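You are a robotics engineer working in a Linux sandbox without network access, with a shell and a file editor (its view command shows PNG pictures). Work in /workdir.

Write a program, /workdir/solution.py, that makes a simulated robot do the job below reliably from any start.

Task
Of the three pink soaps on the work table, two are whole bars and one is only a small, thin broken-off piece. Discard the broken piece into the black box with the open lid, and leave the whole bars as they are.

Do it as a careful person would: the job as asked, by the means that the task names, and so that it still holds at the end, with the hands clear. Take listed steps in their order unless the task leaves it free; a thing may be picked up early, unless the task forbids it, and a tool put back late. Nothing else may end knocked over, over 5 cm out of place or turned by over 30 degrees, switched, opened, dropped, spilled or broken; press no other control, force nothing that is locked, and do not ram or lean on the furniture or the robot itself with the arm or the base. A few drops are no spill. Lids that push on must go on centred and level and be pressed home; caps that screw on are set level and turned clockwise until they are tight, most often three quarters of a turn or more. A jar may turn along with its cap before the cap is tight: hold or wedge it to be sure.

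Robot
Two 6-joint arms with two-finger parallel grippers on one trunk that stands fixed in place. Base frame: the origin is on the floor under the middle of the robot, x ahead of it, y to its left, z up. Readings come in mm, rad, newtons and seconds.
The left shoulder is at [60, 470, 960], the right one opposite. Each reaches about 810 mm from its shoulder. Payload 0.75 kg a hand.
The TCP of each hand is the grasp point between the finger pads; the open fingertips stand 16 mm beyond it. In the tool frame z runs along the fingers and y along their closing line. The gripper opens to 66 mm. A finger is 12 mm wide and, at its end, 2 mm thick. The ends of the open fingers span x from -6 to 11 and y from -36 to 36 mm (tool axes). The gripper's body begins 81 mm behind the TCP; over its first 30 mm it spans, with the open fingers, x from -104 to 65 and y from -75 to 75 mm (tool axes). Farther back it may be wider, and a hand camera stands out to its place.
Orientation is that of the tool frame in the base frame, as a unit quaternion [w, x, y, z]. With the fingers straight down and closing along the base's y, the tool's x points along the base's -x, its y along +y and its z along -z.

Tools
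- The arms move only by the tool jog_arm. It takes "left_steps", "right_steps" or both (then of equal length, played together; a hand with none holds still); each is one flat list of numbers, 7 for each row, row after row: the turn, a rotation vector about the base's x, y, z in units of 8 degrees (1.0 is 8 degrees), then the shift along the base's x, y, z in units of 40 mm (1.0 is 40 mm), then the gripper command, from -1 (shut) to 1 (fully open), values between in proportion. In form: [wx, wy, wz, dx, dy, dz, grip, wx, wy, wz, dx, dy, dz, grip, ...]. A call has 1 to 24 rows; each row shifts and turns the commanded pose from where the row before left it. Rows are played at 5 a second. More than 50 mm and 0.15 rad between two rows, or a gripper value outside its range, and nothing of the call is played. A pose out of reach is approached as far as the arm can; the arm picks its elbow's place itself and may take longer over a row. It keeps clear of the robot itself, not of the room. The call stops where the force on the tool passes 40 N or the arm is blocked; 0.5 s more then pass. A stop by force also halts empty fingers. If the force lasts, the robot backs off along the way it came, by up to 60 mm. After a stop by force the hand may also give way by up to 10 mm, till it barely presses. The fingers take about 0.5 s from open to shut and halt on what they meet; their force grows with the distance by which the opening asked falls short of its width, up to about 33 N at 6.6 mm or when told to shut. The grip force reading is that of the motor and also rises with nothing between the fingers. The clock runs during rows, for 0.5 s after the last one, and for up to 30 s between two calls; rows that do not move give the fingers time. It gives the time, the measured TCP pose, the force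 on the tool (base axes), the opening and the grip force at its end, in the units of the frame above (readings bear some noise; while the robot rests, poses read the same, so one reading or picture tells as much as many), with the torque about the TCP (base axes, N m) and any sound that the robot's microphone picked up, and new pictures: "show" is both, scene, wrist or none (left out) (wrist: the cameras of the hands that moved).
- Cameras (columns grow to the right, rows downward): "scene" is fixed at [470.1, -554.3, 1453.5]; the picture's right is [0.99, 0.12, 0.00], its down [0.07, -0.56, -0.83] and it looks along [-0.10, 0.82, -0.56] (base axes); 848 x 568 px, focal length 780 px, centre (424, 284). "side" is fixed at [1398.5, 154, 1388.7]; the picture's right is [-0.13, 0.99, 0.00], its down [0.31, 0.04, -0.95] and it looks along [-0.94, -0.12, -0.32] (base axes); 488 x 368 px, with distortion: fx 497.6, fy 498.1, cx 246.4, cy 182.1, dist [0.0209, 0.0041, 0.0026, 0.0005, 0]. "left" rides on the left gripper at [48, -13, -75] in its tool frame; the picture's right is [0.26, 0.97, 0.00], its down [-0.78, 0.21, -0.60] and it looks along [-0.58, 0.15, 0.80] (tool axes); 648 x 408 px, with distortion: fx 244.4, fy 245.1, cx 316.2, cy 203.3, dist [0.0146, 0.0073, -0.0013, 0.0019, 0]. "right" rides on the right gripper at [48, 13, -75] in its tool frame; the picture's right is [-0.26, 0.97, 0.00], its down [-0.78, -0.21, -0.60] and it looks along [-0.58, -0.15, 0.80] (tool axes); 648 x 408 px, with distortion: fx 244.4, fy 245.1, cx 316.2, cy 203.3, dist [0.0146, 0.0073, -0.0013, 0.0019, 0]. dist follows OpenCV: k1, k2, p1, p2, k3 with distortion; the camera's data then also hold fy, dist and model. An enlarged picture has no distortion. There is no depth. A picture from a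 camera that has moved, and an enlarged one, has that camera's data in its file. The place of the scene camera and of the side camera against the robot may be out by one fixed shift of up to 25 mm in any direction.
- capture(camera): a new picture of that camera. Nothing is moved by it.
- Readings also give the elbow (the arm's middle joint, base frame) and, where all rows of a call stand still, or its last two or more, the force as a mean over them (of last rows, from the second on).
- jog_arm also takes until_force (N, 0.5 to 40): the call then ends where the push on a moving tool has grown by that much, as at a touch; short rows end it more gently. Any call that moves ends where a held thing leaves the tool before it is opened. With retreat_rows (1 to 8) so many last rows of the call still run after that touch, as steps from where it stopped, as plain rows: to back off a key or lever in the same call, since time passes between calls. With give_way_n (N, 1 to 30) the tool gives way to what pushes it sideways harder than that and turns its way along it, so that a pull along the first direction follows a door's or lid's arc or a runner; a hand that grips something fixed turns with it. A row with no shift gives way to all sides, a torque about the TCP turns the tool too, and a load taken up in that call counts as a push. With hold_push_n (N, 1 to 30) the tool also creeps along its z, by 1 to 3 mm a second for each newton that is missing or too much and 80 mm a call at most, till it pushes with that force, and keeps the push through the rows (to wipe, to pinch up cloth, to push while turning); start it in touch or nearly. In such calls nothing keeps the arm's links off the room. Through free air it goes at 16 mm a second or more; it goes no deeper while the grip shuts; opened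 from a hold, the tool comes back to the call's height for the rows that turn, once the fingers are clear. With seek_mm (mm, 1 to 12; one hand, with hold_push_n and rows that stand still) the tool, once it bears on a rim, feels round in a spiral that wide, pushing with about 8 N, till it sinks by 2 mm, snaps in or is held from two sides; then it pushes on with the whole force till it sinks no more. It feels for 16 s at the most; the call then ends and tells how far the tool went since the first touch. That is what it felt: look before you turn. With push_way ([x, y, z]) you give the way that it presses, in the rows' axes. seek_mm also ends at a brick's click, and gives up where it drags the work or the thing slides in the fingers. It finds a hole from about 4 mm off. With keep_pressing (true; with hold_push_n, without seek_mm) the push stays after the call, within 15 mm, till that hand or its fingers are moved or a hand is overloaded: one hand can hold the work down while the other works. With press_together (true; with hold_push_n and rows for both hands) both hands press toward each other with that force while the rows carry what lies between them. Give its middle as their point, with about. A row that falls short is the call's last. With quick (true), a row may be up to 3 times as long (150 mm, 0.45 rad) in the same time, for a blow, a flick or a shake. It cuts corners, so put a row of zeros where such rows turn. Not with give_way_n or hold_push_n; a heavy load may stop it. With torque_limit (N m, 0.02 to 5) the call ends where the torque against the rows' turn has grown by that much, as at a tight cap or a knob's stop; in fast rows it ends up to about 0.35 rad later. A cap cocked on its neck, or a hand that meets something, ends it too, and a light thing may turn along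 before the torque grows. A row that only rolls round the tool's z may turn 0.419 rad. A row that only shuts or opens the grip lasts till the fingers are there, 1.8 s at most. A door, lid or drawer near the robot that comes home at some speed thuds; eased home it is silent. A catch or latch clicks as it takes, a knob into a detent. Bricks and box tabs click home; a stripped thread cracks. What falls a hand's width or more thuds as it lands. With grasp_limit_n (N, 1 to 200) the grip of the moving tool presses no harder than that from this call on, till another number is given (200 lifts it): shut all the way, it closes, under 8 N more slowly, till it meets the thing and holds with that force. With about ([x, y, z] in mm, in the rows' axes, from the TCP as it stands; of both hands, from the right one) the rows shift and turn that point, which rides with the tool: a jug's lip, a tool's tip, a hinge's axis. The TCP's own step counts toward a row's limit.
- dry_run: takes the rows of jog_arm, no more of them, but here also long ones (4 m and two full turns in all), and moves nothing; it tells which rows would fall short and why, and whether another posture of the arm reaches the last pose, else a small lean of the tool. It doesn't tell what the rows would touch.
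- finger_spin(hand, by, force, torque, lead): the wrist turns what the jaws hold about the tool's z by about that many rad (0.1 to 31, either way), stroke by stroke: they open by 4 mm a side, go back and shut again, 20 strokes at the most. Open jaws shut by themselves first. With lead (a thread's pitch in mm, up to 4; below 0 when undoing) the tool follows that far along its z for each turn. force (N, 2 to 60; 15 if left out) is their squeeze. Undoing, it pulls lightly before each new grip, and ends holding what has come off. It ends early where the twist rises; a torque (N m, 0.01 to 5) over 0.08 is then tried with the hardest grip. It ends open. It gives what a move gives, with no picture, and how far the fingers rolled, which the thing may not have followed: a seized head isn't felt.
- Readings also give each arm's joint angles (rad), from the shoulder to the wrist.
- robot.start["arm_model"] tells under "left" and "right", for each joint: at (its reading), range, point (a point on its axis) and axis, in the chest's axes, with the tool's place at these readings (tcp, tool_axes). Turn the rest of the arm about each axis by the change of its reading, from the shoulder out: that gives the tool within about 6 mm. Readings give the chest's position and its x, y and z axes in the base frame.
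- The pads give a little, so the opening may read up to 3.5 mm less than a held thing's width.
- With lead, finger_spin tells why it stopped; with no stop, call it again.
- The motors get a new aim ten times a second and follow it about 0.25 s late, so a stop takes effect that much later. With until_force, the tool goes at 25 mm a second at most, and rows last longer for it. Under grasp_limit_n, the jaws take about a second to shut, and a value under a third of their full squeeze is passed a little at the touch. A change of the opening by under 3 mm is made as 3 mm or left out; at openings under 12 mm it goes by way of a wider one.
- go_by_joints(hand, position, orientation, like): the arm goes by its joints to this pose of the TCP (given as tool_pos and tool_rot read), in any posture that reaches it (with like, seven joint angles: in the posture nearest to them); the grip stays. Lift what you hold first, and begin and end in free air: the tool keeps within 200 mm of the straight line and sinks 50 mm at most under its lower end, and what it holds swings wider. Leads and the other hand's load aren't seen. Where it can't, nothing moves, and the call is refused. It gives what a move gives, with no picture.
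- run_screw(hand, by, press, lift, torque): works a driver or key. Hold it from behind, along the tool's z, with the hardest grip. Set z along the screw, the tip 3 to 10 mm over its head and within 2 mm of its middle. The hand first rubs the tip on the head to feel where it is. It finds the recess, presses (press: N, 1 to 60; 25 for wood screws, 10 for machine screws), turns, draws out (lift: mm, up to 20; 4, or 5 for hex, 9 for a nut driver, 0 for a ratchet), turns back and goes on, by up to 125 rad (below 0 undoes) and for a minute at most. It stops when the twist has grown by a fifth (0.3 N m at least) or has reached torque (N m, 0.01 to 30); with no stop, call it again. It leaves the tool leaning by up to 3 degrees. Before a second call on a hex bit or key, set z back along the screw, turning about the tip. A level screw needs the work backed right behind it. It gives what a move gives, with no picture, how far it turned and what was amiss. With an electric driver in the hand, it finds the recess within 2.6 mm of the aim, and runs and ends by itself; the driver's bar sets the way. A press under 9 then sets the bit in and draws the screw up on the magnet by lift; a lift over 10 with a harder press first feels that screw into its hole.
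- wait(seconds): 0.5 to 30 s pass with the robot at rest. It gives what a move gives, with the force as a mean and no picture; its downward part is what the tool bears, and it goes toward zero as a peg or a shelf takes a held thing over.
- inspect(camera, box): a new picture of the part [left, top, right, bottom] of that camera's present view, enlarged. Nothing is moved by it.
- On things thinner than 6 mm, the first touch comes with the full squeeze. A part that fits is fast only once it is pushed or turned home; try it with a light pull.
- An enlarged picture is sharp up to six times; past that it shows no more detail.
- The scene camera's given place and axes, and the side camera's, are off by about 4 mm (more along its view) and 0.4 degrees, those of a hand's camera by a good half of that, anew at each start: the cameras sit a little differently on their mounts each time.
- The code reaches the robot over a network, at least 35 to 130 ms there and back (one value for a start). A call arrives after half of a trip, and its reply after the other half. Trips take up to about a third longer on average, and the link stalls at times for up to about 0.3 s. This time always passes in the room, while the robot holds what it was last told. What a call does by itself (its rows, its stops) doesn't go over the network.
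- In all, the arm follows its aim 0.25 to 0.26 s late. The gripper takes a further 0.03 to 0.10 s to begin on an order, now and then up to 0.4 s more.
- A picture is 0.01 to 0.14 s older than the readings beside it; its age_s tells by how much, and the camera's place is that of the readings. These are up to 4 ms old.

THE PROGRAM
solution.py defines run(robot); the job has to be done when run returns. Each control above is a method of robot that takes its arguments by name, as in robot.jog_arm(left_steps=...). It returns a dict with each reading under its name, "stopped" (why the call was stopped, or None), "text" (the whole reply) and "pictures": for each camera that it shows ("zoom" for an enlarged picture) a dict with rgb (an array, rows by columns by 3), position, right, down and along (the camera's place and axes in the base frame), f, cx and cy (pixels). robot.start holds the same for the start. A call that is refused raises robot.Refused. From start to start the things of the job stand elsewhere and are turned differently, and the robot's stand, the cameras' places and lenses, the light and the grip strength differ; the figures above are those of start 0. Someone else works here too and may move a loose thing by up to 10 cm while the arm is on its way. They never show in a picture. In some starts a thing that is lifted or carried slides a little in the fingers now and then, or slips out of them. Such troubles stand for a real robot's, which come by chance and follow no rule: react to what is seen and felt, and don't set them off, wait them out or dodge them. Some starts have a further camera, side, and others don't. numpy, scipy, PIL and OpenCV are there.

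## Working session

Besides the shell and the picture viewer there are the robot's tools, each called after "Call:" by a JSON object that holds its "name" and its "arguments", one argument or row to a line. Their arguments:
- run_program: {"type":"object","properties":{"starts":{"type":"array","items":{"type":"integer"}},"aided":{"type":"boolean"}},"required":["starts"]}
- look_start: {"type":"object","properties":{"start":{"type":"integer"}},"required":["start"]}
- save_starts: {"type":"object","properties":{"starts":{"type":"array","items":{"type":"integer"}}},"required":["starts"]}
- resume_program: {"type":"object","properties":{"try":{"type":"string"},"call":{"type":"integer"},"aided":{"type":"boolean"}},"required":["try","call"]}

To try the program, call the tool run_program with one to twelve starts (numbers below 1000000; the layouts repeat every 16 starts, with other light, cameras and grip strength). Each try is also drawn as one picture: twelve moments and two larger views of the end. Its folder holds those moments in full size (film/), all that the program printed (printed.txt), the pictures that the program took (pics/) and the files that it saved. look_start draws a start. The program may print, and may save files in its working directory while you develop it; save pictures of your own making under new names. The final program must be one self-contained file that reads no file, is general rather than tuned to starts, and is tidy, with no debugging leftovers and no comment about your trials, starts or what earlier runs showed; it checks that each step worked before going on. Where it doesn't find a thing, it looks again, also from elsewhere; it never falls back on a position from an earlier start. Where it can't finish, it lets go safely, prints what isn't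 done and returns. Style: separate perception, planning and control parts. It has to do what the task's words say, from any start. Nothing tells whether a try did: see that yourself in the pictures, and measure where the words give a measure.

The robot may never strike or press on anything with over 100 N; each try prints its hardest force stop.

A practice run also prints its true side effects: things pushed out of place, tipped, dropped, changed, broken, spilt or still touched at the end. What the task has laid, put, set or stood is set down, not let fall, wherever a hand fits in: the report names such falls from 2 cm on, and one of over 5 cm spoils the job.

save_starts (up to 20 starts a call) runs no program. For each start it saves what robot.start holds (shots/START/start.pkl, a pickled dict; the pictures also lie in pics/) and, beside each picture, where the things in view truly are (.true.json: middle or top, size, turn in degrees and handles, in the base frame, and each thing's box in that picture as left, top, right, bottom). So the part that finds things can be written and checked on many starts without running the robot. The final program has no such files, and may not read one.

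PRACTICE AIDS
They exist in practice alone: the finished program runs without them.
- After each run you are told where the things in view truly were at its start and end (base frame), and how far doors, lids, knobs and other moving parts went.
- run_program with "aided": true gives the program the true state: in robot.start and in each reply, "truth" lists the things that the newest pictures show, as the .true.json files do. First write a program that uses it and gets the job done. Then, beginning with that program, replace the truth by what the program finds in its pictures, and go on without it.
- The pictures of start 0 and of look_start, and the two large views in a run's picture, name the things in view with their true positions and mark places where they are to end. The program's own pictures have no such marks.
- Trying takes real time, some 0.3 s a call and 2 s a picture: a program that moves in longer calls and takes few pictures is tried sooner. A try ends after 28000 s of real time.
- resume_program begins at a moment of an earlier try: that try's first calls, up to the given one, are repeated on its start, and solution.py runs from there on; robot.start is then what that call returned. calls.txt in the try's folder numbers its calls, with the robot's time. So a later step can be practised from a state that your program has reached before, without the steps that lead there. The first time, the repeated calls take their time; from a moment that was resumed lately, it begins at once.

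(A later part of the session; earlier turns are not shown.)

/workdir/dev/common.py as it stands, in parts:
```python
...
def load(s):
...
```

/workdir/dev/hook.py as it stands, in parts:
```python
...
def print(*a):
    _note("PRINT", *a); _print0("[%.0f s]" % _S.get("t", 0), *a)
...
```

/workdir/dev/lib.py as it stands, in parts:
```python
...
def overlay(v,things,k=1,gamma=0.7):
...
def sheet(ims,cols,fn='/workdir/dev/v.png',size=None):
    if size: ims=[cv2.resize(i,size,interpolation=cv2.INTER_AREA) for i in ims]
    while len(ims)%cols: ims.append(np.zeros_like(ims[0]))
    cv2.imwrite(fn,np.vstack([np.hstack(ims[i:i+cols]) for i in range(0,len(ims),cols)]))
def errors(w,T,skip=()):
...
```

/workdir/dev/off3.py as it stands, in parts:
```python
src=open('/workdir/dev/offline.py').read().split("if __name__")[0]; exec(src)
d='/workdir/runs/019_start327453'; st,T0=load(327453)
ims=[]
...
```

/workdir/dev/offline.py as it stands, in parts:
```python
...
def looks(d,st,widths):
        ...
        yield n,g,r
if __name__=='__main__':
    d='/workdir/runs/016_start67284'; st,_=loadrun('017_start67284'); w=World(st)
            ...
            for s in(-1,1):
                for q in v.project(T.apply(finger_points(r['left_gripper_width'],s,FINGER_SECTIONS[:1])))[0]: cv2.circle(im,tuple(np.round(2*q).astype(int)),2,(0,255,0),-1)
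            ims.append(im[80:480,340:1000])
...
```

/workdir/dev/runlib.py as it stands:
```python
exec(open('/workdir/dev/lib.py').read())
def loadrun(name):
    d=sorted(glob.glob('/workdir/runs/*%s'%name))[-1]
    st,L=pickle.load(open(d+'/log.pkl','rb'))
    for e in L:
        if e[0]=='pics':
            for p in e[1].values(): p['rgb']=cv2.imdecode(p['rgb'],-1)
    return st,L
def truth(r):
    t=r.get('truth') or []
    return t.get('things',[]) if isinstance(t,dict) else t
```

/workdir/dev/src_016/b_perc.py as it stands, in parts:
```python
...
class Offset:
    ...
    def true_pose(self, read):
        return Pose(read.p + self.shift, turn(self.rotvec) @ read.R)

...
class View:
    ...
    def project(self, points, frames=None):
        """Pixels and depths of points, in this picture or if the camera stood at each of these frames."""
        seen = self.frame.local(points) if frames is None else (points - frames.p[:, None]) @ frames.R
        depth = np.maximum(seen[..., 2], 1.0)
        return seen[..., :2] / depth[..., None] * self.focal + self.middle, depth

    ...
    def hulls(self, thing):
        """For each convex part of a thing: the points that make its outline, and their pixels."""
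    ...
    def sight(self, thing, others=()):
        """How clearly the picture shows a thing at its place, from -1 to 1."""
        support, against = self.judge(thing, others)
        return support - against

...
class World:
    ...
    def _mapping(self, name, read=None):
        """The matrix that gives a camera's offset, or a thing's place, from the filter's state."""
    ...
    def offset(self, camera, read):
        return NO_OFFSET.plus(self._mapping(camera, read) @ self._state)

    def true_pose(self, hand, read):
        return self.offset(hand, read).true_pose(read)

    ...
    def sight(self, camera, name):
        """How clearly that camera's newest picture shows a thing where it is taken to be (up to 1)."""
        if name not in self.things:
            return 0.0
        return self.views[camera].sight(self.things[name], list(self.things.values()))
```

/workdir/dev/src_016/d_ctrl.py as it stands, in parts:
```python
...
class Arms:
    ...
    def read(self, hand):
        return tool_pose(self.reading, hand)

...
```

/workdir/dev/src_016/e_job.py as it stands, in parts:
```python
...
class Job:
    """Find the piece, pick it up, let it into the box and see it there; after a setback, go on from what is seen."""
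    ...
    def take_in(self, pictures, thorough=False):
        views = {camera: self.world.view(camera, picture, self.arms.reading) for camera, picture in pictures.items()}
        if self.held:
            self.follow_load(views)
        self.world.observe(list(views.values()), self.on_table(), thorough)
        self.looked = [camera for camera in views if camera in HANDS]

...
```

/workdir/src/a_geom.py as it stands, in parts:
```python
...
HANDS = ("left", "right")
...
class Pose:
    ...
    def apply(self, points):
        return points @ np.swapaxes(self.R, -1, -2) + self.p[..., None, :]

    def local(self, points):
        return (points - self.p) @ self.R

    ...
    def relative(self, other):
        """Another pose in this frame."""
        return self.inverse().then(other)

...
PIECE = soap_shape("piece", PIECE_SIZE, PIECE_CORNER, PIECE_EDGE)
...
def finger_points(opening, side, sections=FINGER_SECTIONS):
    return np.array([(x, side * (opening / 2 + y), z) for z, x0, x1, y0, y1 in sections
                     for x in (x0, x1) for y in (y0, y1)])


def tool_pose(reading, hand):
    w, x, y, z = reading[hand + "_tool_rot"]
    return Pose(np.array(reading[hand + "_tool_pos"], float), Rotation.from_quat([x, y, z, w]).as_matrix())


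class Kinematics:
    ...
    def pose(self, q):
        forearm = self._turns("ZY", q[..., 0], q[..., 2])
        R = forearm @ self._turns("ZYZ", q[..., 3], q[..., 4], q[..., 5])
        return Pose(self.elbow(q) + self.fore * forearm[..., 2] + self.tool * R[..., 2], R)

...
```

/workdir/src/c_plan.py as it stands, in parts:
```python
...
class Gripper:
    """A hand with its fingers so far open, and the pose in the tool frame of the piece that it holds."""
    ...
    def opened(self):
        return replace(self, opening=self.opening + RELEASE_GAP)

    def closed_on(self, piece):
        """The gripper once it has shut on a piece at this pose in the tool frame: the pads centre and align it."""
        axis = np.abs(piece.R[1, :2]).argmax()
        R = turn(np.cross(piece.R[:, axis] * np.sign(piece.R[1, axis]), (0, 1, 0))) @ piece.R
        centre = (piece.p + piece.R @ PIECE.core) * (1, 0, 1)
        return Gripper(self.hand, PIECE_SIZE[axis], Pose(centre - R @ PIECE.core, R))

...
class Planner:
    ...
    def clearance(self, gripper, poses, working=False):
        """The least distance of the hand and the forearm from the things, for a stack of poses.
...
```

View /workdir/dev/inbox_019.png

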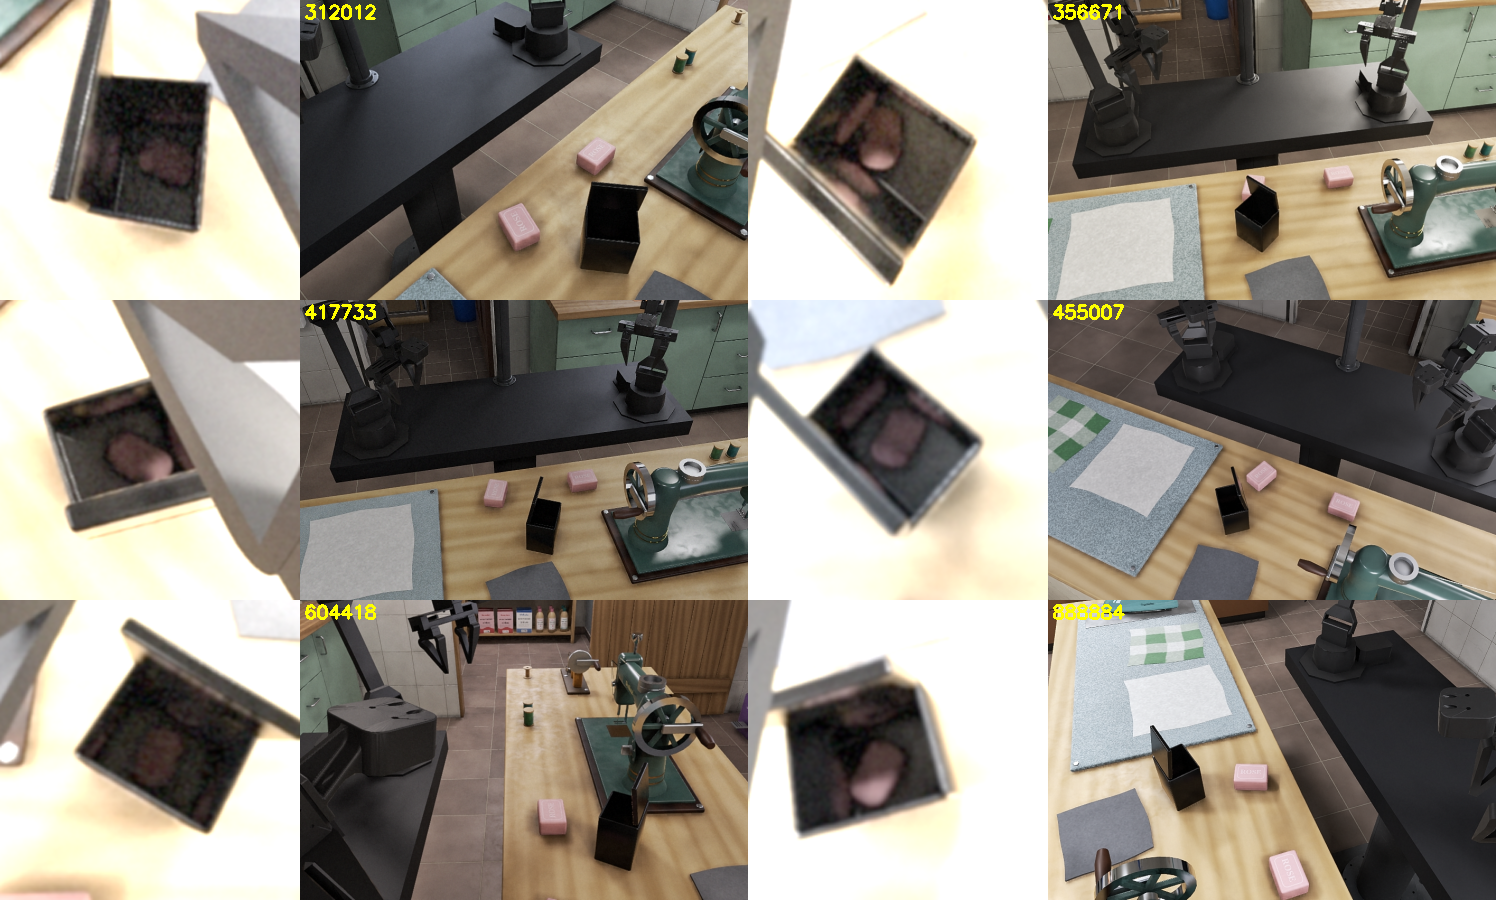

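```bash
cd /workdir && cat dev/lib.py; cat dev/replay.py | head -60
```

```text
import glob,sys,pickle,json
exec(''.join(open(f).read() for f in sorted(glob.glob('/workdir/src/*.py'))))
sys.path.insert(0,'/workdir/dev')
from common import load
np.set_printoptions(precision=1,suppress=True,linewidth=200)
def true_things(T):
    out=[]
    for t in T:
        if t['name'] in('soap end','soap bar','cotton pad box'):
            sh={'soap end':PIECE,'soap bar':BAR,'cotton pad box':BOX}[t['name']]
            out.append(Thing(sh,np.array(t['centre'][:2]+[840.]),np.radians(t['yaw']+(90 if sh is PIECE else 0))))
    return out
def overlay(v,things,k=1,gamma=0.7):
    im=(255*(v.rgb[:,:,::-1]/255.)**gamma).astype(np.uint8)
    im=cv2.resize(im,None,fx=k,fy=k,interpolation=cv2.INTER_CUBIC)
    cs,_=cv2.findContours(v.open,cv2.RETR_LIST,cv2.CHAIN_APPROX_SIMPLE)
    cv2.drawContours(im,[(c*k).astype(np.int32) for c in cs],-1,(255,128,0),1)
    for t in things:
        for _,px in v.hulls(t):
            cv2.polylines(im,[np.round(np.clip((px+.5)*k-.5,-3000,3000)*16).astype(np.int32)],True,{'piece':(0,0,255),'bar':(0,255,0),'box':(0,255,255)}.get(t.shape.name,(255,0,255)),1,cv2.LINE_AA,4)
    return im
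def sheet(ims,cols,fn='/workdir/dev/v.png',size=None):
    if size: ims=[cv2.resize(i,size,interpolation=cv2.INTER_AREA) for i in ims]
    while len(ims)%cols: ims.append(np.zeros_like(ims[0]))
    cv2.imwrite(fn,np.vstack([np.hstack(ims[i:i+cols]) for i in range(0,len(ims),cols)]))
def errors(w,T,skip=()):
    tr=true_things(T); out={}
    cr=[t for t in T if 'crank' in t['name']]
    if cr: tr.append(Thing(MACHINE,np.array(cr[0]['pivot'][:2]+[840.]),0.))
    for n,t in w.things.items():
        c=[x for x in tr if x.shape is t.shape]
        if not c: continue
        x=min(c,key=lambda x:np.linalg.norm(x.p-t.p))
        per=360 if t.shape in(BOX,MACHINE) else 180
        out[n]=np.r_[t.p-x.p,(np.degrees(t.yaw-x.yaw)+per/2)%per-per/2]
    m=np.median([e[:2] for n,e in out.items() if n!='machine'],0) if out else np.zeros(2)
    return ' '.join(['common %s'%m]+['%s%s'%(n[0]+n[-1],np.round(out[n]-np.r_[m,0,0]).astype(int)) if n in out else n+':NONE' for n in SHAPES if n not in skip])
# replays all looks of logged runs through the present perception; prints only what is amiss
exec(open('/workdir/dev/runlib.py').read())
import time
drop=sys.argv[1].split(',')
def wrong(w,known):
    out=[]; es={}
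    for n,t in w.things.items():
        c=[x for x in known if x.shape is t.shape]
        if not c:
            if t.shape is not MACHINE: out.append(n+' PHANTOM')
            continue
        x=min(c,key=lambda x:np.linalg.norm(x.p-t.p)); per=360 if t.shape in(BOX,MACHINE) else 180
        es[n]=np.r_[(t.p-x.p)[:2],(np.degrees(t.yaw-x.yaw)+per/2)%per-per/2]
    m=np.median([e[:2] for n,e in es.items() if n!='machine'],0)
    for n,e in es.items():
        e=e-np.r_[m,0]
        if np.linalg.norm(e[:2])>(12 if n=='machine' else 5) or abs(e[2])>5: out.append('%s off %s'%(n,e.round()))
    return out+[n+' NONE' for n in SHAPES if n not in w.things and n!='piece']
for name in sys.argv[2:]:
    st,L=loadrun(name); w=World(st); known={}; t0=time.process_time()
    def learn(r):
        for t in truth(r):
            if 'crank' in t['name']: known['m']=Thing(MACHINE,np.array(t['pivot'][:2]+[840.]),0.)
            for x in true_things([t]):
                key=x.shape.name+(' a' if x.shape is BAR and abs(abs(t['yaw'])-90)<30 else ''); known[key]=x
    learn(st)
    for c in [c for c in ('scene','side','left','right') if c in st['pictures'] and c not in drop]: w.observe([w.view(c,st['pictures'][c],st)])
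    P=[(e,L[i+1]) for i,e in enumerate(L[:-1]) if e[0]=='pics' and L[i+1][0]=='obs']
    lines=[]; bs=[]
    for k,(e,o) in enumerate(P[:26]):
        vs=[w.view(c,p,e[2]) for c,p in e[1].items() if c not in drop]; learn(e[2]); before=dict(w.things)
        if o[6]:
            for v in vs: v.hide(w.true_pose(o[6][0],tool_pose(e[2],o[6][0])).then(Pose(*o[6][1:])).apply(PIECE.hulls[0]))
        w.observe(vs,o[3],o[4])
        new=[n for n,t in w.things.items() if before.get(n) is not t and k and n!='machine']; gone=[n for n in before if n not in w.things and not (n=='piece' and o[6])]
        if o[6] and 'box' in w.things: bs.append('/'.join('%d'%round(100*w.sight(v.camera,'box')) for v in vs))
        bad=wrong(w,list(known.values()))
        if new or gone or bad: lines.append('   look %d t=%.0f new %s gone %s %s'%(k+1,e[2]['time_s'],new,gone,bad))
    print(name+' %.0fs '%(time.process_time()-t0)+' '.join(bs),*lines[:8],sep='\n' if lines else ' ',flush=True)
```

```bash
cd /workdir && cat > dev/off4.py <<'EOF'
src=open('/workdir/dev/offline.py').read().split("if __name__")[0]; exec(src)
d='/workdir/runs/019_start327453'; st,T0=load(327453)
class R: start=st
job=Job(R)
for c in (*job.fixed,*HANDS): job.take_in({c:st['pictures'][c]})
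w=job.world
def width(n,h):
    if h!='left': return 66
    if 8<=n<=20 or 33<=n<=49: return 51
    if 53<=n<=80: return W
    return 66
W=float(sys.argv[1]) if len(sys.argv)>1 else 30
ims=[]; last=None
for n,g,r in looks(d,st,width):
    if n>84: break
    if n==53:
        tool=w.true_pose('left',tool_pose(last,'left'))
        job.held=Gripper('left',51).closed_on(tool.relative(w.things['piece'].pose))
        print('held',job.held.opening,job.held.load_centre)
    if n==83: job.held=None
    job.arms.reading=r; last=r
    job.take_in({c:g[c] for c in ('scene','side','left','right') if c in g},thorough=len(g)>2 or n in(25,83))
    T=job.arms.pose('left'); v=w.views['left']; B=w.things.get('box')
    s='%d tool %s tilt %.0f off %s %s'%(n,T.p,np.degrees(np.arccos(-T.R[2,2])),v.offset.shift,np.degrees(v.offset.rotvec))
    if B: s+=' box %s %.0f tool-in-box %s sight %s'%(B.p,np.degrees(B.yaw),B.pose.local(T.p),[round(w.sight(c,'box'),2) for c in g])
    if job.held:
        rows=w._mapping('left',v.mount)[:3]-w._mapping('box')[:3]
        s+=' clr %.1f/%.1f'%tuple(job.planner.clearance(x,T[None],True)[0] for x in(job.held,job.held.opened()))+' doubt %s'%np.sqrt(np.diag(rows@w._covariance@rows.T))+' load %s'%job.held.load_centre
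    print(s); print('     ',errors(w,T0))
    if n>=53:
        a=overlay(v,list(w.things.values()),1); b=overlay(w.views['scene'],list(w.things.values()),2)
        for sd in(-1,1):
            P=T.apply(finger_points(r['left_gripper_width'],sd))
            for q in w.views['scene'].project(P)[0]: cv2.circle(b,tuple(np.round(2*q+.5).astype(int)),2,(0,255,0),-1)
        cv2.putText(a,str(n),(4,18),0,0.6,(0,0,255),2)
        ims.append(np.hstack([a,b[400:808,860:1300]]))
pickle.dump(ims,open('/tmp/ims.pkl','wb'))
sheet([ims[i] for i in (1,2,3,4,5,6)],2)
EOF
python dev/off4.py
```

```text
4 tool [ 271.   308.5 1145.7] tilt 13 off [ 5.1 -0.8 -5.2] [ 0.7 -0.8 -2.3] box [519.5  29.7 840. ] 111 tool-in-box [348.2 134.9 305.6] sight [0.59, 0.64, 0.66, 0.6]
      common [-5.  -3.3] b1[ 1 -1  0  0] b2[0 1 0 0] bx[-1 -1  0 -1] pe[ 0  1  1 -1] me[ 1 -1  0  0]
10 tool [390.3  57.6 926.5] tilt 28 off [-1.4 -8.9 -2.7] [ 1.4 -2.5 -2.8] box [521.9  30.5 840.1] 111 tool-in-box [ 72.7 113.   86.3] sight [0.4, 0.67]
      common [-3.3 -2.3] b1[1 0 0 0] b2[0 0 0 0] bx[ 0 -1  0 -1] pe[0 0 0 0] me[ 1 -2  0  0]
13 tool [397.   59.4 919.8] tilt 28 off [-1.5 -9.2 -2.8] [ 1.4 -2.6 -2.7] box [522.2  30.4 840.2] 111 tool-in-box [ 72.6 106.   79.6] sight [0.38, 0.68]
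      common [-3.1 -2.3] b1[1 0 0 0] b2[-1  0  0  0] bx[ 0 -1  0 -1] pe[0 0 0 0] me[ 1 -2  0  0]
16 tool [410.1  46.  886.8] tilt 28 off [-1.4 -9.3 -2.5] [ 1.4 -2.6 -2.7] box [522.4  30.4 840.2] 112 tool-in-box [55.8 98.7 46.6] sight [0.26, 0.7]
      common [-3.  -2.3] b1[1 0 0 0] b2[-1  0  0  0] bx[ 0 -1  0  0] pe[0 0 0 0] me[ 1 -2  0  0]
19 tool [413.5  36.1 870.8] tilt 29 off [-1.3 -9.2 -2.7] [ 1.3 -2.6 -2.8] box [522.5  30.3 840.2] 112 tool-in-box [45.6 99.1 30.5] sight [0.2, 0.7]
      common [-3.  -2.5] b1[1 0 0 0] b2[-1  0  0  0] bx[ 0 -1  0  0] pe[0 0 0 0] me[ 1 -2  0  0]
22 tool [416.3  31.9 859.9] tilt 28 off [-1.3 -9.1 -2.6] [ 1.3 -2.6 -2.8] box [522.6  30.4 840.2] 112 tool-in-box [40.9 98.1 19.7] sight [0.12, 0.6]
      common [-2.9 -2.6] b1[1 0 0 0] b2[-1  0  0  0] bx[ 0 -1  0  0] pe[0 0 0 0] me[ 1 -2  0  0]
28 tool [402.5  52.2 914.4] tilt 27 off [-1.1 -8.7 -3.1] [ 1.2 -2.7 -2.8] box [522.7  30.2 840.3] 112 tool-in-box [ 65.2 103.4  74.2] sight [0.39, 0.67]
      common [-3.1 -2.4] b1[1 0 0 0] b2[-1  0  0  0] bx[ 1 -1  0  0] pe[-12  23   1  21] me[ 1 -2  0  0]
32 tool [ 276.   304.1 1168.7] tilt 15 off [-1.  -3.4 -5.8] [ 1.3 -2.  -1.8] box [522.4  30.3 840.2] 112 tool-in-box [345.6 127.4 328.5] sight [0.61, 0.67, 0.62, 0.52]
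      common [-3.1 -2.3] b1[1 0 0 0] b2[-1  0  0  0] bx[ 1 -1  0  0] pe[-12  23   0  21] me[ 2 -1  0  0]
38 tool [387.8  71.5 933.1] tilt 23 off [ 0.6 -6.7 -2.5] [ 1.4 -2.3 -3.2] box [522.3  30.6 840.2] 112 tool-in-box [ 87.9 109.7  92.9] sight [0.39, 0.62]
      common [-3.2 -2.3] b1[1 0 0 0] b2[0 0 0 0] bx[ 0 -1  0  0] pe[-12  23   1  21] me[ 2 -1  0  0]
41 tool [387.5  69.6 924.8] tilt 22 off [ 0.8 -6.8 -2.8] [ 1.4 -2.3 -3.3] box [522.2  30.7 840.2] 112 tool-in-box [ 86.  110.7  84.6] sight [0.36, 0.64]
      common [-3.3 -2.5] b1[ 1 -1  0  0] b2[0 1 0 0] bx[ 0 -1  0  0] pe[-12  24   1  21] me[ 2 -1  0  0]
44 tool [395.9  60.6 888.5] tilt 22 off [ 1.2 -7.1 -2.7] [ 1.3 -2.3 -3.5] box [522.1  30.8 840.1] 112 tool-in-box [ 74.5 106.2  48.3] sight [0.33, 0.63]
      common [-3.3 -2.5] b1[ 1 -1  0  0] b2[0 1 0 0] bx[ 0 -1  0  0] pe[-12  23   1  21] me[ 2 -1  0  0]
47 tool [404.2  53.3 869.6] tilt 22 off [ 1.3 -7.3 -2.6] [ 1.2 -2.2 -3.6] box [522.1  30.7 840.1] 112 tool-in-box [ 64.5 101.2  29.5] sight [0.17, 0.65]
      common [-3.3 -2.5] b1[ 1 -1  0  0] b2[0 1 0 0] bx[ 0 -1  0  0] pe[-12  23   1  21] me[ 2 -1  0  0]
50 tool [407.2  50.3 861.8] tilt 22 off [ 1.3 -7.4 -2.6] [ 1.2 -2.2 -3.6] box [522.1  30.7 840.2] 112 tool-in-box [60.6 99.5 21.7] sight [0.15, 0.65]
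      common [-3.3 -2.5] b1[ 1 -1  0  0] b2[0 1 0 0] bx[ 0 -1  0  0] pe[-12  23   0  21] me[ 2 -1  0  0]
54 tool [406.8  49.5 860.8] tilt 23 off [ 1.4 -7.6 -2.5] [ 1.1 -2.2 -3.7] box [522.   30.6 840.2] 112 tool-in-box [ 60.  100.2  20.6] sight [0.13, 0.64]
      common [-3.3 -2.5] b1[1 0 0 0] b2[0 0 0 0] bx[ 0 -1  0  0] pe[-12  23   0  21] me[ 2 -1  0  0]
58 tool [386.8  67.4 935.7] tilt 21 off [ 1.  -6.5 -2.9] [ 1.2 -2.2 -3.4] box [522.   30.8 840.1] 112 tool-in-box [ 83.9 112.2  95.5] sight [0.28, 0.63]
      common [-3.  -3.2] b1[1 0 0 0] b2[-1  1  0  0] bx[0 0 0 0] piece:NONE me[2 0 0 0]
63 tool [ 463.3   47.2 1119.4] tilt 59 off [-2.7 -6.2  1.3] [ 2.3 -1.5 -2.1] box [521.9  30.7 840.1] 112 tool-in-box [ 36.9  48.4 279.2] sight [0.05, 0.6]
      common [-3.1 -3.2] b1[1 0 0 0] b2[-1  1  0  0] bx[0 0 0 0] piece:NONE me[2 0 0 0]
67 tool [ 466.2   45.2 1094.4] tilt 62 off [-2.7 -7.1  1.5] [ 2.3 -1.5 -2.1] box [521.9  30.7 840.1] 112 tool-in-box [ 33.9  46.4 254.3] sight [0.04, 0.6]
      common [-3.1 -3.2] b1[1 0 0 0] b2[-1  1  0  0] bx[0 0 0 0] piece:NONE me[2 0 0 0]
71 tool [ 489.2   47.  1067.5] tilt 62 off [-2.7 -7.9  1.6] [ 2.4 -1.5 -2.2] box [521.8  30.7 840.1] 112 tool-in-box [ 27.1  24.3 227.4] sight [0.04, 0.56]
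      common [-3.2 -3.2] b1[1 0 0 0] b2[0 1 0 0] bx[0 0 0 0] piece:NONE me[2 0 0 0]
75 tool [ 503.3   46.7 1047.9] tilt 61 off [-2.6 -8.3  1.7] [ 2.4 -1.5 -2.3] box [521.7  30.6 840.1] 111 tool-in-box [ 21.8  11.1 207.8] sight [0.04, 0.48]
      common [-3.3 -3.2] b1[1 0 0 0] b2[0 1 0 0] bx[ 0  0  0 -1] piece:NONE me[2 0 0 0]
78 tool [ 508.7   44.3 1043.2] tilt 62 off [-2.8 -8.3  2.2] [ 2.4 -1.5 -2.2] box [517.   25.7 840. ] 113 tool-in-box [ 20.4   0.3 203.3] sight [0.3, 0.42]
      common [-3.7 -3.2] b1[1 0 0 0] b2[0 1 0 0] bx[-4 -5  0  1] piece:NONE me[2 0 0 0]
82 tool [ 504.8   39.  1041.1] tilt 62 off [-2.7 -7.8  2.2] [ 2.4 -1.4 -2.3] box [517.7  25.7 840. ] 113 tool-in-box [ 17.3   6.6 201.2] sight [0.05, 0.27]
      common [-3.7 -3.2] b1[1 0 0 0] b2[0 1 0 0] bx[-4 -5  0  1] piece:NONE me[2 0 0 0]
```

```bash
cd /workdir && sed -i 's/if 8<=n<=20 or 33<=n<=49: return 51/if 8<=n<=22 or 38<=n<=54: return 51/; s/if 53<=n<=80: return W/if 58<=n<=82: return W/; s/if n==53:/if n==58:/; s/if n>=53:/if n>=58:/; s/n in(25,83)/n in(28,)/' dev/off4.py && python dev/off4.py | tail -16
```

```text
      common [-3.3 -2.5] b1[1 0 0 0] b2[0 0 0 0] bx[ 0 -1  0  0] pe[-12  23   0  21] me[ 2 -1  0  0]
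held 31.0 [ 3.4  0.  13.3]
58 tool [386.8  67.4 935.7] tilt 21 off [ 1.  -6.5 -2.9] [ 1.2 -2.2 -3.4] box [522.   30.8 840.1] 112 tool-in-box [ 83.9 112.2  95.6] sight [0.27, 0.63] clr 40.0/40.0 doubt [0.9 1.1 0.9] load [ 3.4  0.  13.3]
      common [-3.  -3.2] b1[1 0 0 0] b2[-1  1  0  0] bx[0 0 0 0] piece:NONE me[2 0 0 0]
63 tool [ 463.3   47.2 1119.4] tilt 59 off [-2.7 -6.2  1.4] [ 2.3 -1.5 -2.1] box [521.9  30.7 840.1] 112 tool-in-box [ 36.9  48.4 279.3] sight [0.0, 0.61] clr 40.0/40.0 doubt [2.6 3.1 3.3] load [ 3.4  0.  13.3]
      common [-3.1 -3.2] b1[1 0 0 0] b2[-1  1  0  0] bx[0 0 0 0] piece:NONE me[2 0 0 0]
67 tool [ 466.3   45.1 1094.5] tilt 62 off [-2.7 -7.1  1.6] [ 2.3 -1.5 -2.1] box [521.9  30.7 840.1] 112 tool-in-box [ 33.9  46.4 254.4] sight [0.0, 0.6] clr 40.0/40.0 doubt [2.5 3.1 3.4] load [ 3.4  0.  13.3]
      common [-3.1 -3.2] b1[1 0 0 0] b2[-1  1  0  0] bx[0 0 0 0] piece:NONE me[2 0 0 0]
71 tool [ 489.3   47.  1067.5] tilt 62 off [-2.7 -7.9  1.6] [ 2.4 -1.5 -2.2] box [521.8  30.7 840.1] 112 tool-in-box [ 27.   24.3 227.4] sight [0.0, 0.54] clr 23.7/23.7 doubt [2.6 3.  3.4] load [ 3.4  0.  13.3]
      common [-3.2 -3.2] b1[1 0 0 0] b2[0 1 0 0] bx[0 0 0 0] piece:NONE me[2 0 0 0]
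75 tool [ 503.4   46.7 1047.9] tilt 61 off [-2.6 -8.3  1.7] [ 2.4 -1.4 -2.3] box [521.6  30.6 840.1] 111 tool-in-box [ 21.7  11.1 207.8] sight [0.0, 0.47] clr 12.2/12.2 doubt [2.7 3.1 3.5] load [ 3.4  0.  13.3]
      common [-3.4 -3.2] b1[1 0 0 0] b2[0 1 0 0] bx[ 0  0  0 -1] piece:NONE me[2 0 0 0]
78 tool [ 508.7   44.  1042.4] tilt 62 off [-2.8 -8.5  1.4] [ 2.5 -1.4 -2.3] box [517.   25.7 840. ] 113 tool-in-box [ 20.1   0.4 202.4] sight [0.25, 0.39] clr 16.1/15.8 doubt [1.8 3.3 3.3] load [ 3.4  0.  13.3]
      common [-3.7 -3.2] b1[1 0 0 0] b2[0 1 0 0] bx[-4 -5  0  1] piece:NONE me[2 0 0 0]
82 tool [ 505.    38.6 1040.4] tilt 62 off [-2.5 -8.2  1.4] [ 2.4 -1.4 -2.3] box [517.8  25.5 840. ] 113 tool-in-box [ 17.1   6.7 200.4] sight [0.01, 0.35] clr 13.3/13.0 doubt [1.9 3.1 3.2] load [ 3.4  0.  13.3]
      common [-3.7 -3.2] b1[1 0 0 0] b2[0 1 0 0] bx[-4 -5  0  1] piece:NONE me[2 0 0 0]
```

View /workdir/dev/v.png

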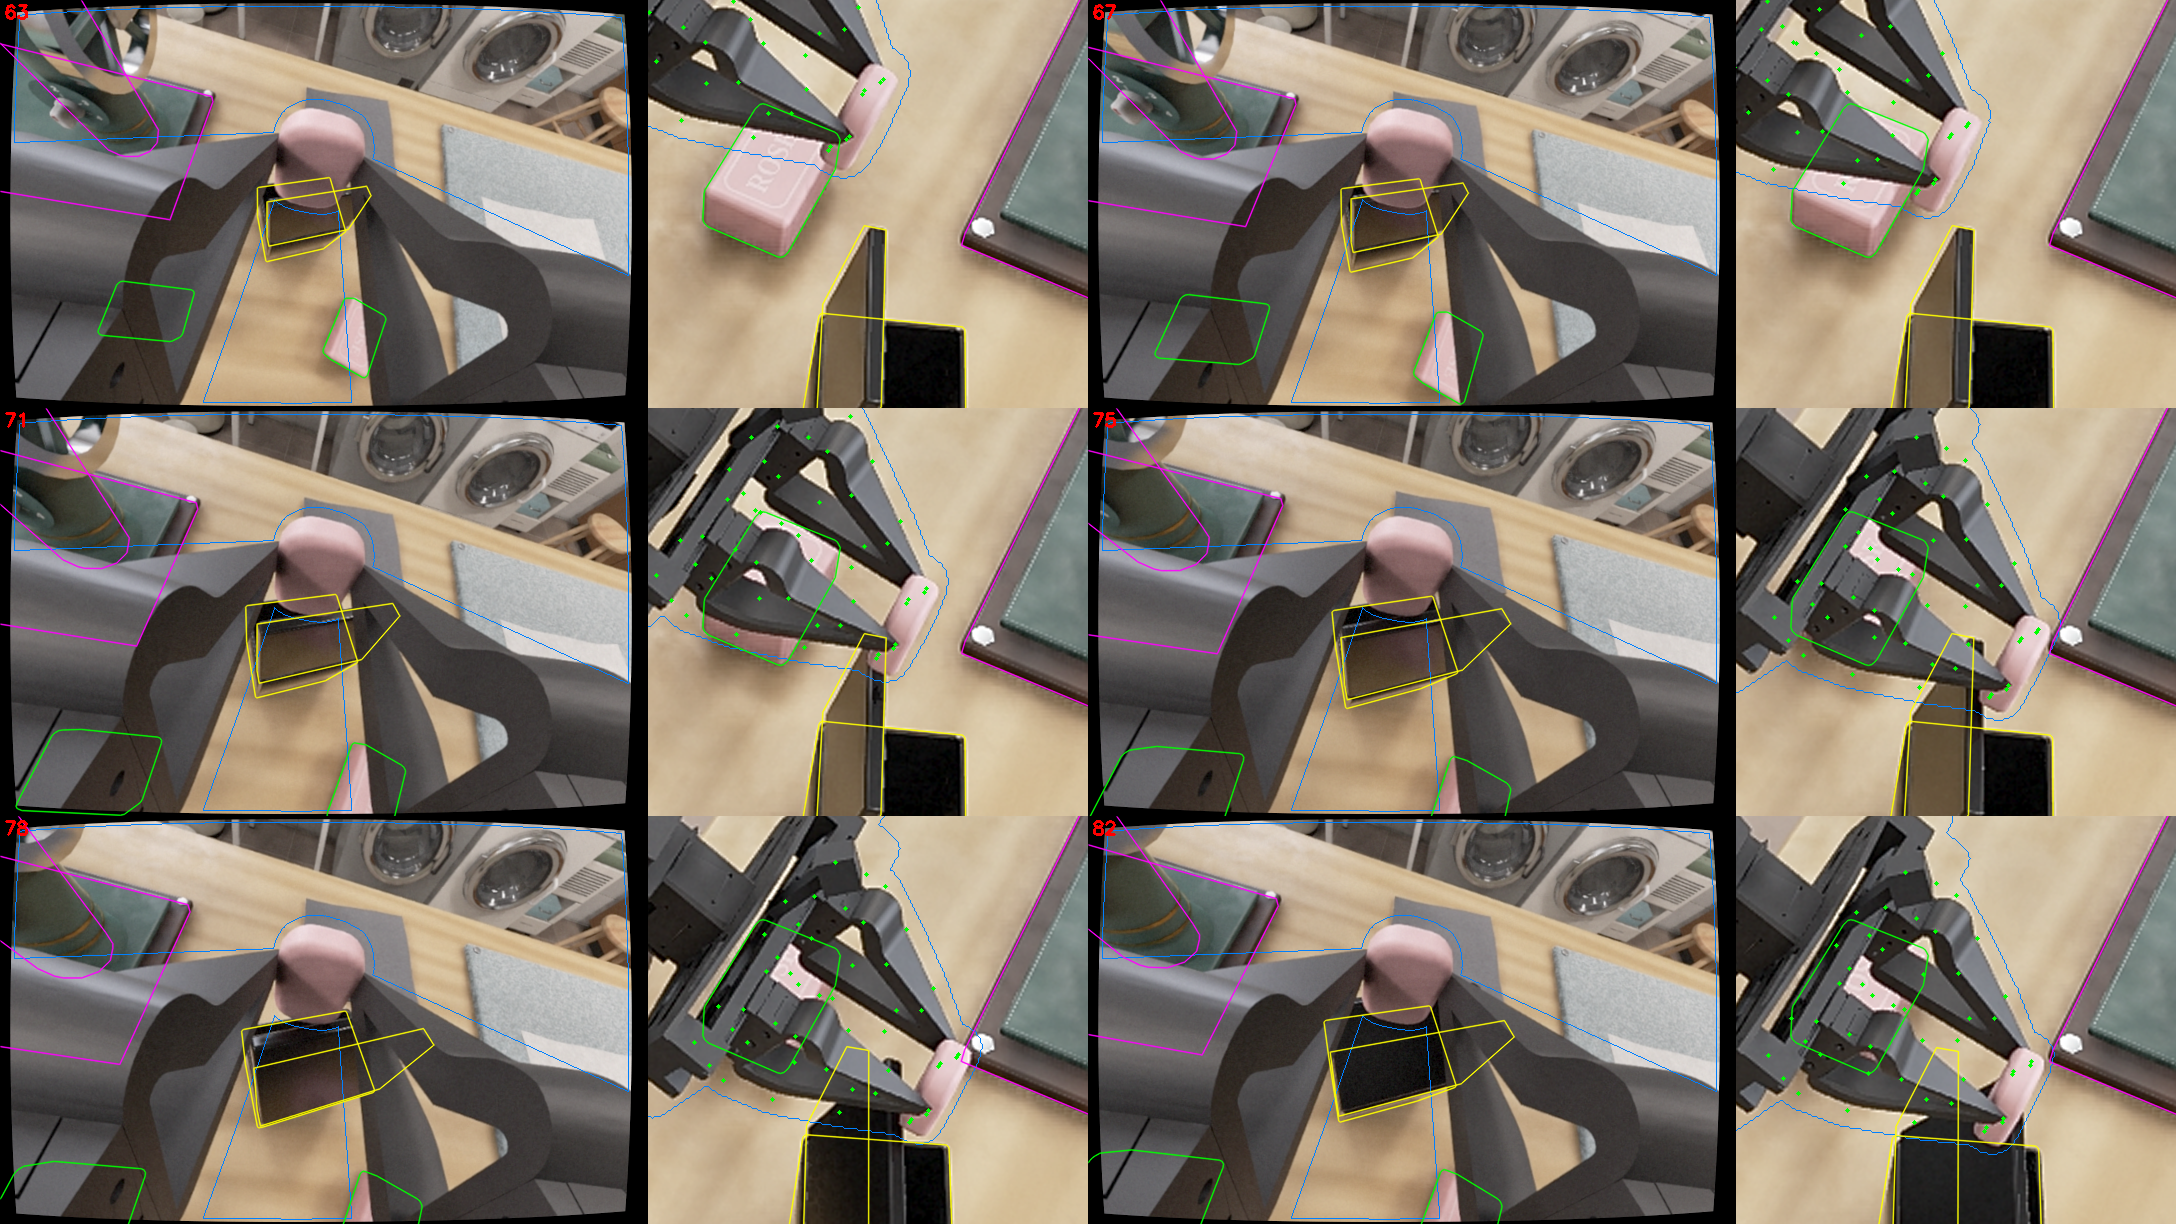

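```bash
cd /workdir && ls runs/019_start327453/pics | sed -n 70,125p | grep png | tr '\n' ' '; ls runs/019_start327453/film; python - <<'EOF'
import cv2,numpy as np,os
d='/workdir/runs/019_start327453/pics/'
ims=[]
for n in (68,72,76,79,83,88):
    f=d+'%03d_scene.png'%n
    if not os.path.exists(f): print('no',f); continue
    a=cv2.imread(f)[200:500,400:660]
    a=cv2.resize((255*(a/255.)**0.55).astype(np.uint8),None,fx=2.5,fy=2.5,interpolation=cv2.INTER_CUBIC)
    cv2.putText(a,str(n),(4,18),0,0.6,(0,0,255),2); ims.append(a)
while len(ims)%3: ims.append(ims[0]*0)
cv2.imwrite('dev/v.png',np.vstack([np.hstack(ims[i:i+3]) for i in range(0,len(ims),3)]))
EOF
```

```text
054_left.png 055_scene.png 058_left.png 059_scene.png 063_left.png 065_scene.png 067_left.png 068_scene.png 071_left.png 072_scene.png 075_left.png 076_scene.png 078_left.png 079_scene.png 082_left.png 083_scene.png 087_left.png 088_scene.png 090_left.png 091_scene.png 095_left.png 095_right.png 096_scene.png 097_side.png 100_right.png 101_scene.png 104_left.png 105_scene.png 00_0s.png
01_36s.png
02_68s.png
03_97s.png
04_114s.png
05_157s.png
06_187s.png
07_244s.png
08_264s.png
09_285s.png
10_312s.png
11_331s.png
```

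View /workdir/dev/v.png

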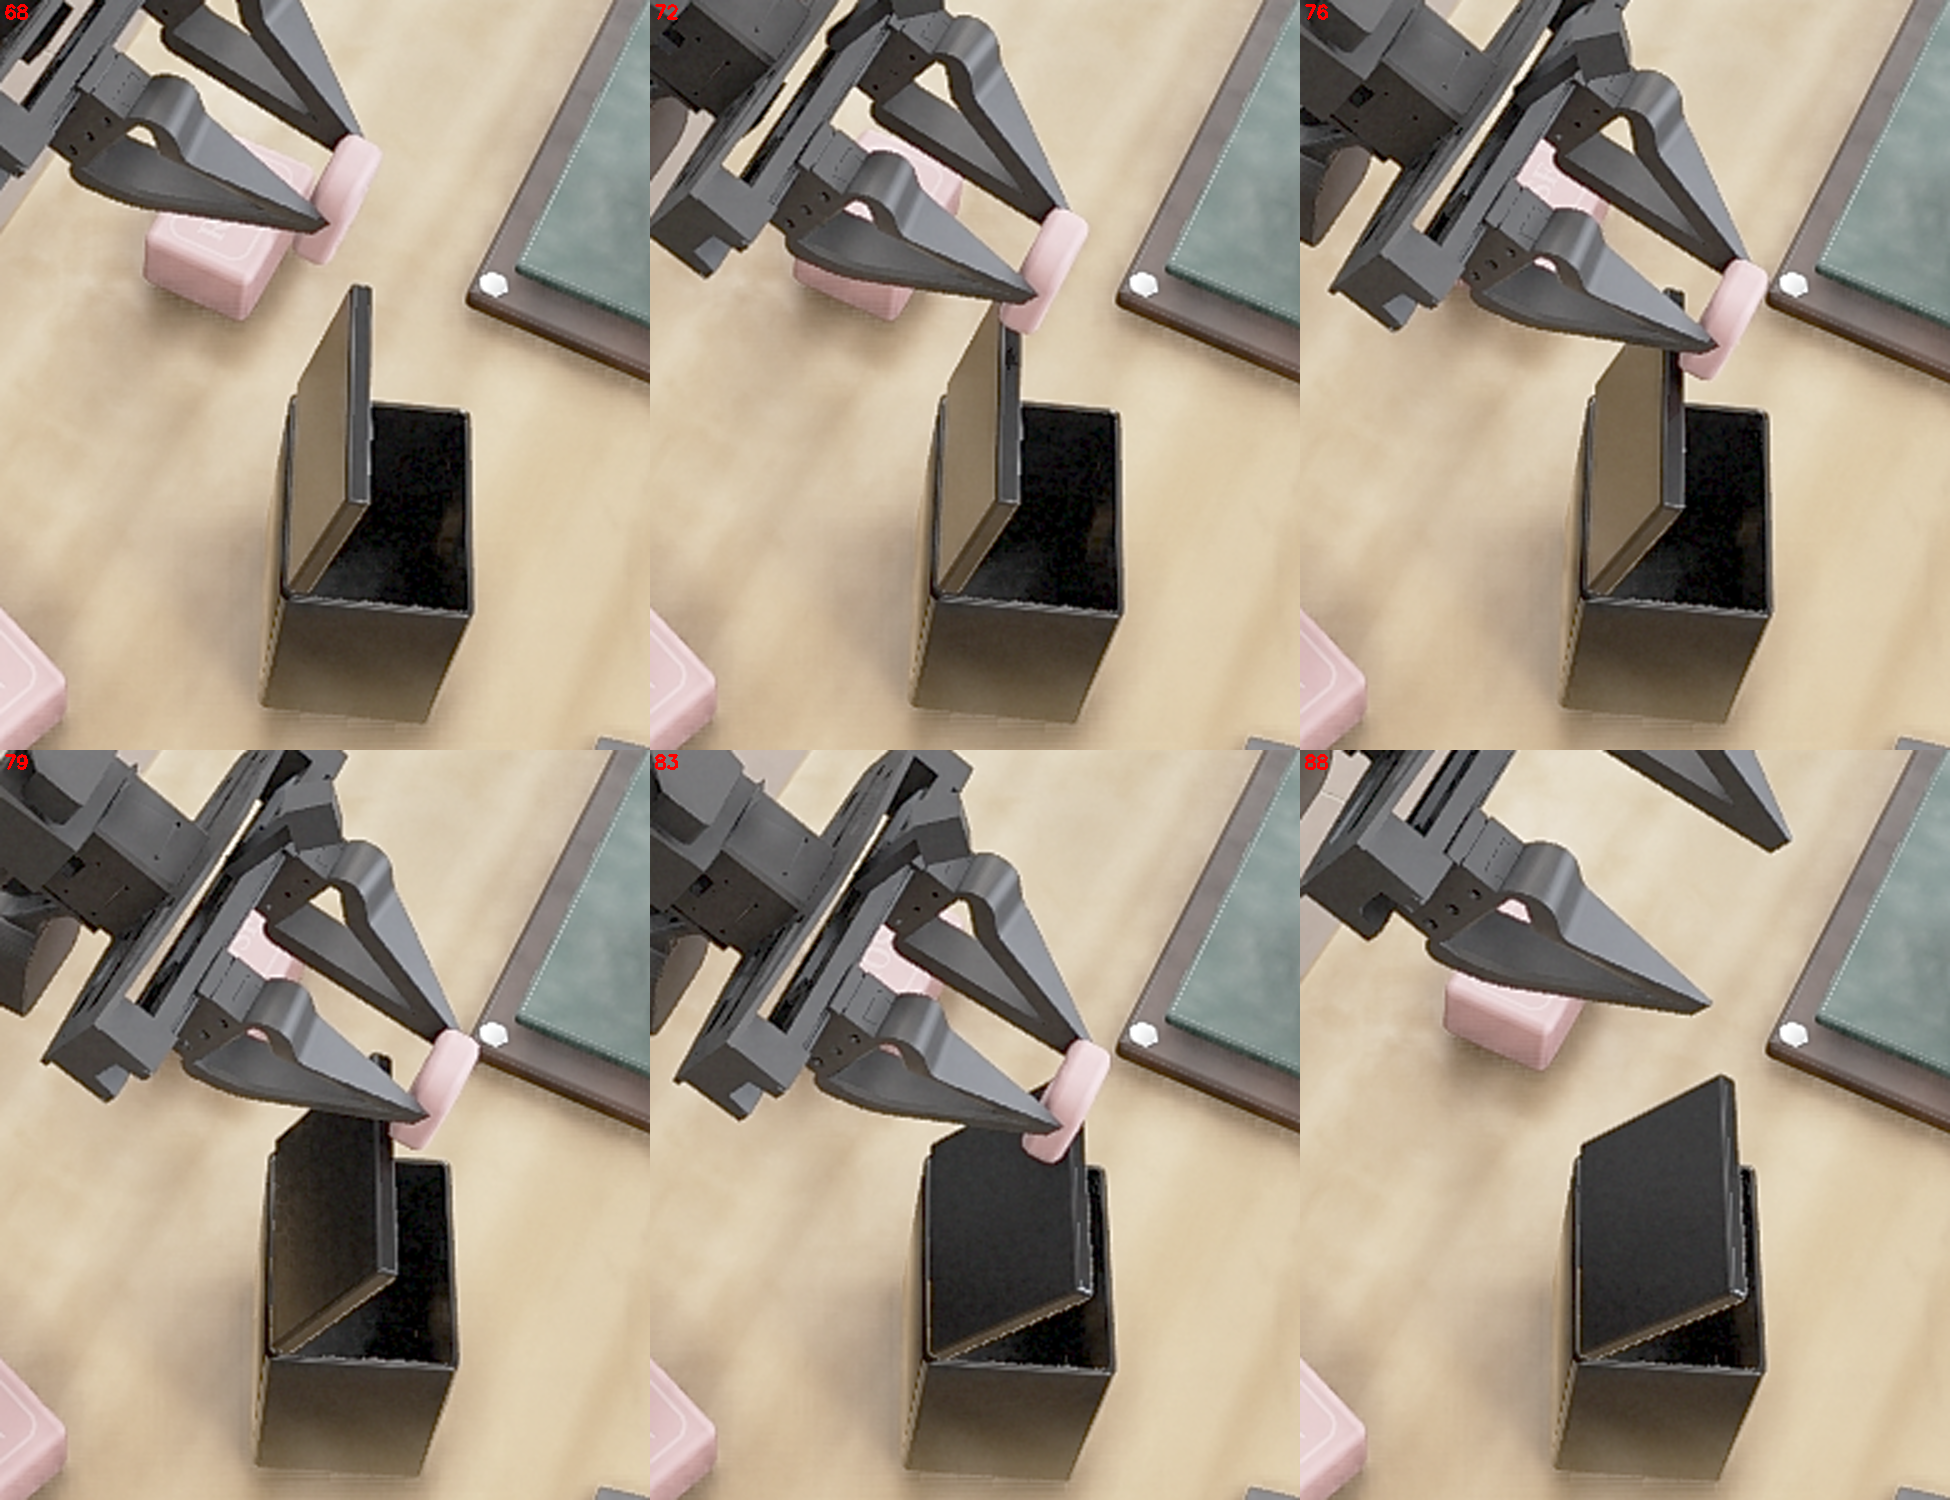

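```bash
cd /workdir && python - <<'EOF'
exec(open('dev/lib.py').read())
H=PIECE.hulls[0]; print(len(H), np.unique(H[:,2]), '| every second:', len(H[::2]), np.unique(H[::2,2]))
EOF
grep -n "::2\]" src/*.py
cat >> dev/off4.py <<'EOF'
EOF
sed -i "s|    print(s); print('     ',errors(w,T0))|    if job.held: P=B.pose.local(T.then(job.held.load).apply(PIECE.hulls[0])); s+=' FULL %.1f low %s'%(BOX_LID.distance(P).min(),P[P[:,2].argmin()])\n    print(s)|" dev/off4.py; python dev/off4.py | tail -7 | cut -c1-20,130-
```

```text
96 [ 0.   1.1  3.5 10.5 12.9 14. ] | every second: 48 [0.  1.1 3.5]
src/c_plan.py:54:        fingers = np.vstack([corners.reshape(-1, 3), corners[:, 1::2].mean(axis=1)])
src/c_plan.py:56:        load = self.load.apply(PIECE.hulls[0][::2]) if self.load else np.zeros((0, 3))
src/c_plan.py:204:        outline = self.world.things["box"].pose.local(pieces.apply(PIECE.hulls[0][::2]))
src/c_plan.py:213:        marks = box.pose.apply(np.vstack([BOX_BODY.corners(), BOX_LID.corners()[::2]]))
58 tool [386.8  67.45.6] sight [0.27, 0.63] clr 40.0/40.0 doubt [0.9 1.1 0.9] load [ 3.4  0.  13.3] FULL 68.8 low [ 62.8 111.   74.4]
63 tool [ 463.3   47 279.3] sight [0.0, 0.61] clr 40.0/40.0 doubt [2.6 3.1 3.3] load [ 3.4  0.  13.3] FULL 74.5 low [ 28.7  37.7 252. ]
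67 tool [ 466.3   45 254.4] sight [0.0, 0.6] clr 40.0/40.0 doubt [2.5 3.1 3.4] load [ 3.4  0.  13.3] FULL 50.2 low [ 25.2  34.3 227.8]
71 tool [ 489.3   47 227.4] sight [0.0, 0.54] clr 23.7/23.7 doubt [2.6 3.  3.4] load [ 3.4  0.  13.3] FULL 23.3 low [ 24.3   9.6 200.9]
75 tool [ 503.4   46 207.8] sight [0.0, 0.47] clr 12.2/12.2 doubt [2.7 3.1 3.5] load [ 3.4  0.  13.3] FULL 7.7 low [ 13.   -0.9 181.2]
78 tool [ 508.7   44 202.4] sight [0.25, 0.39] clr 16.1/15.8 doubt [1.8 3.3 3.3] load [ 3.4  0.  13.3] FULL 12.9 low [ 17.3 -14.1 175.8]
82 tool [ 505.    38 200.4] sight [0.01, 0.35] clr 13.3/13.0 doubt [1.9 3.1 3.2] load [ 3.4  0.  13.3] FULL 6.7 low [ 14.5  -7.9 173.8]
```

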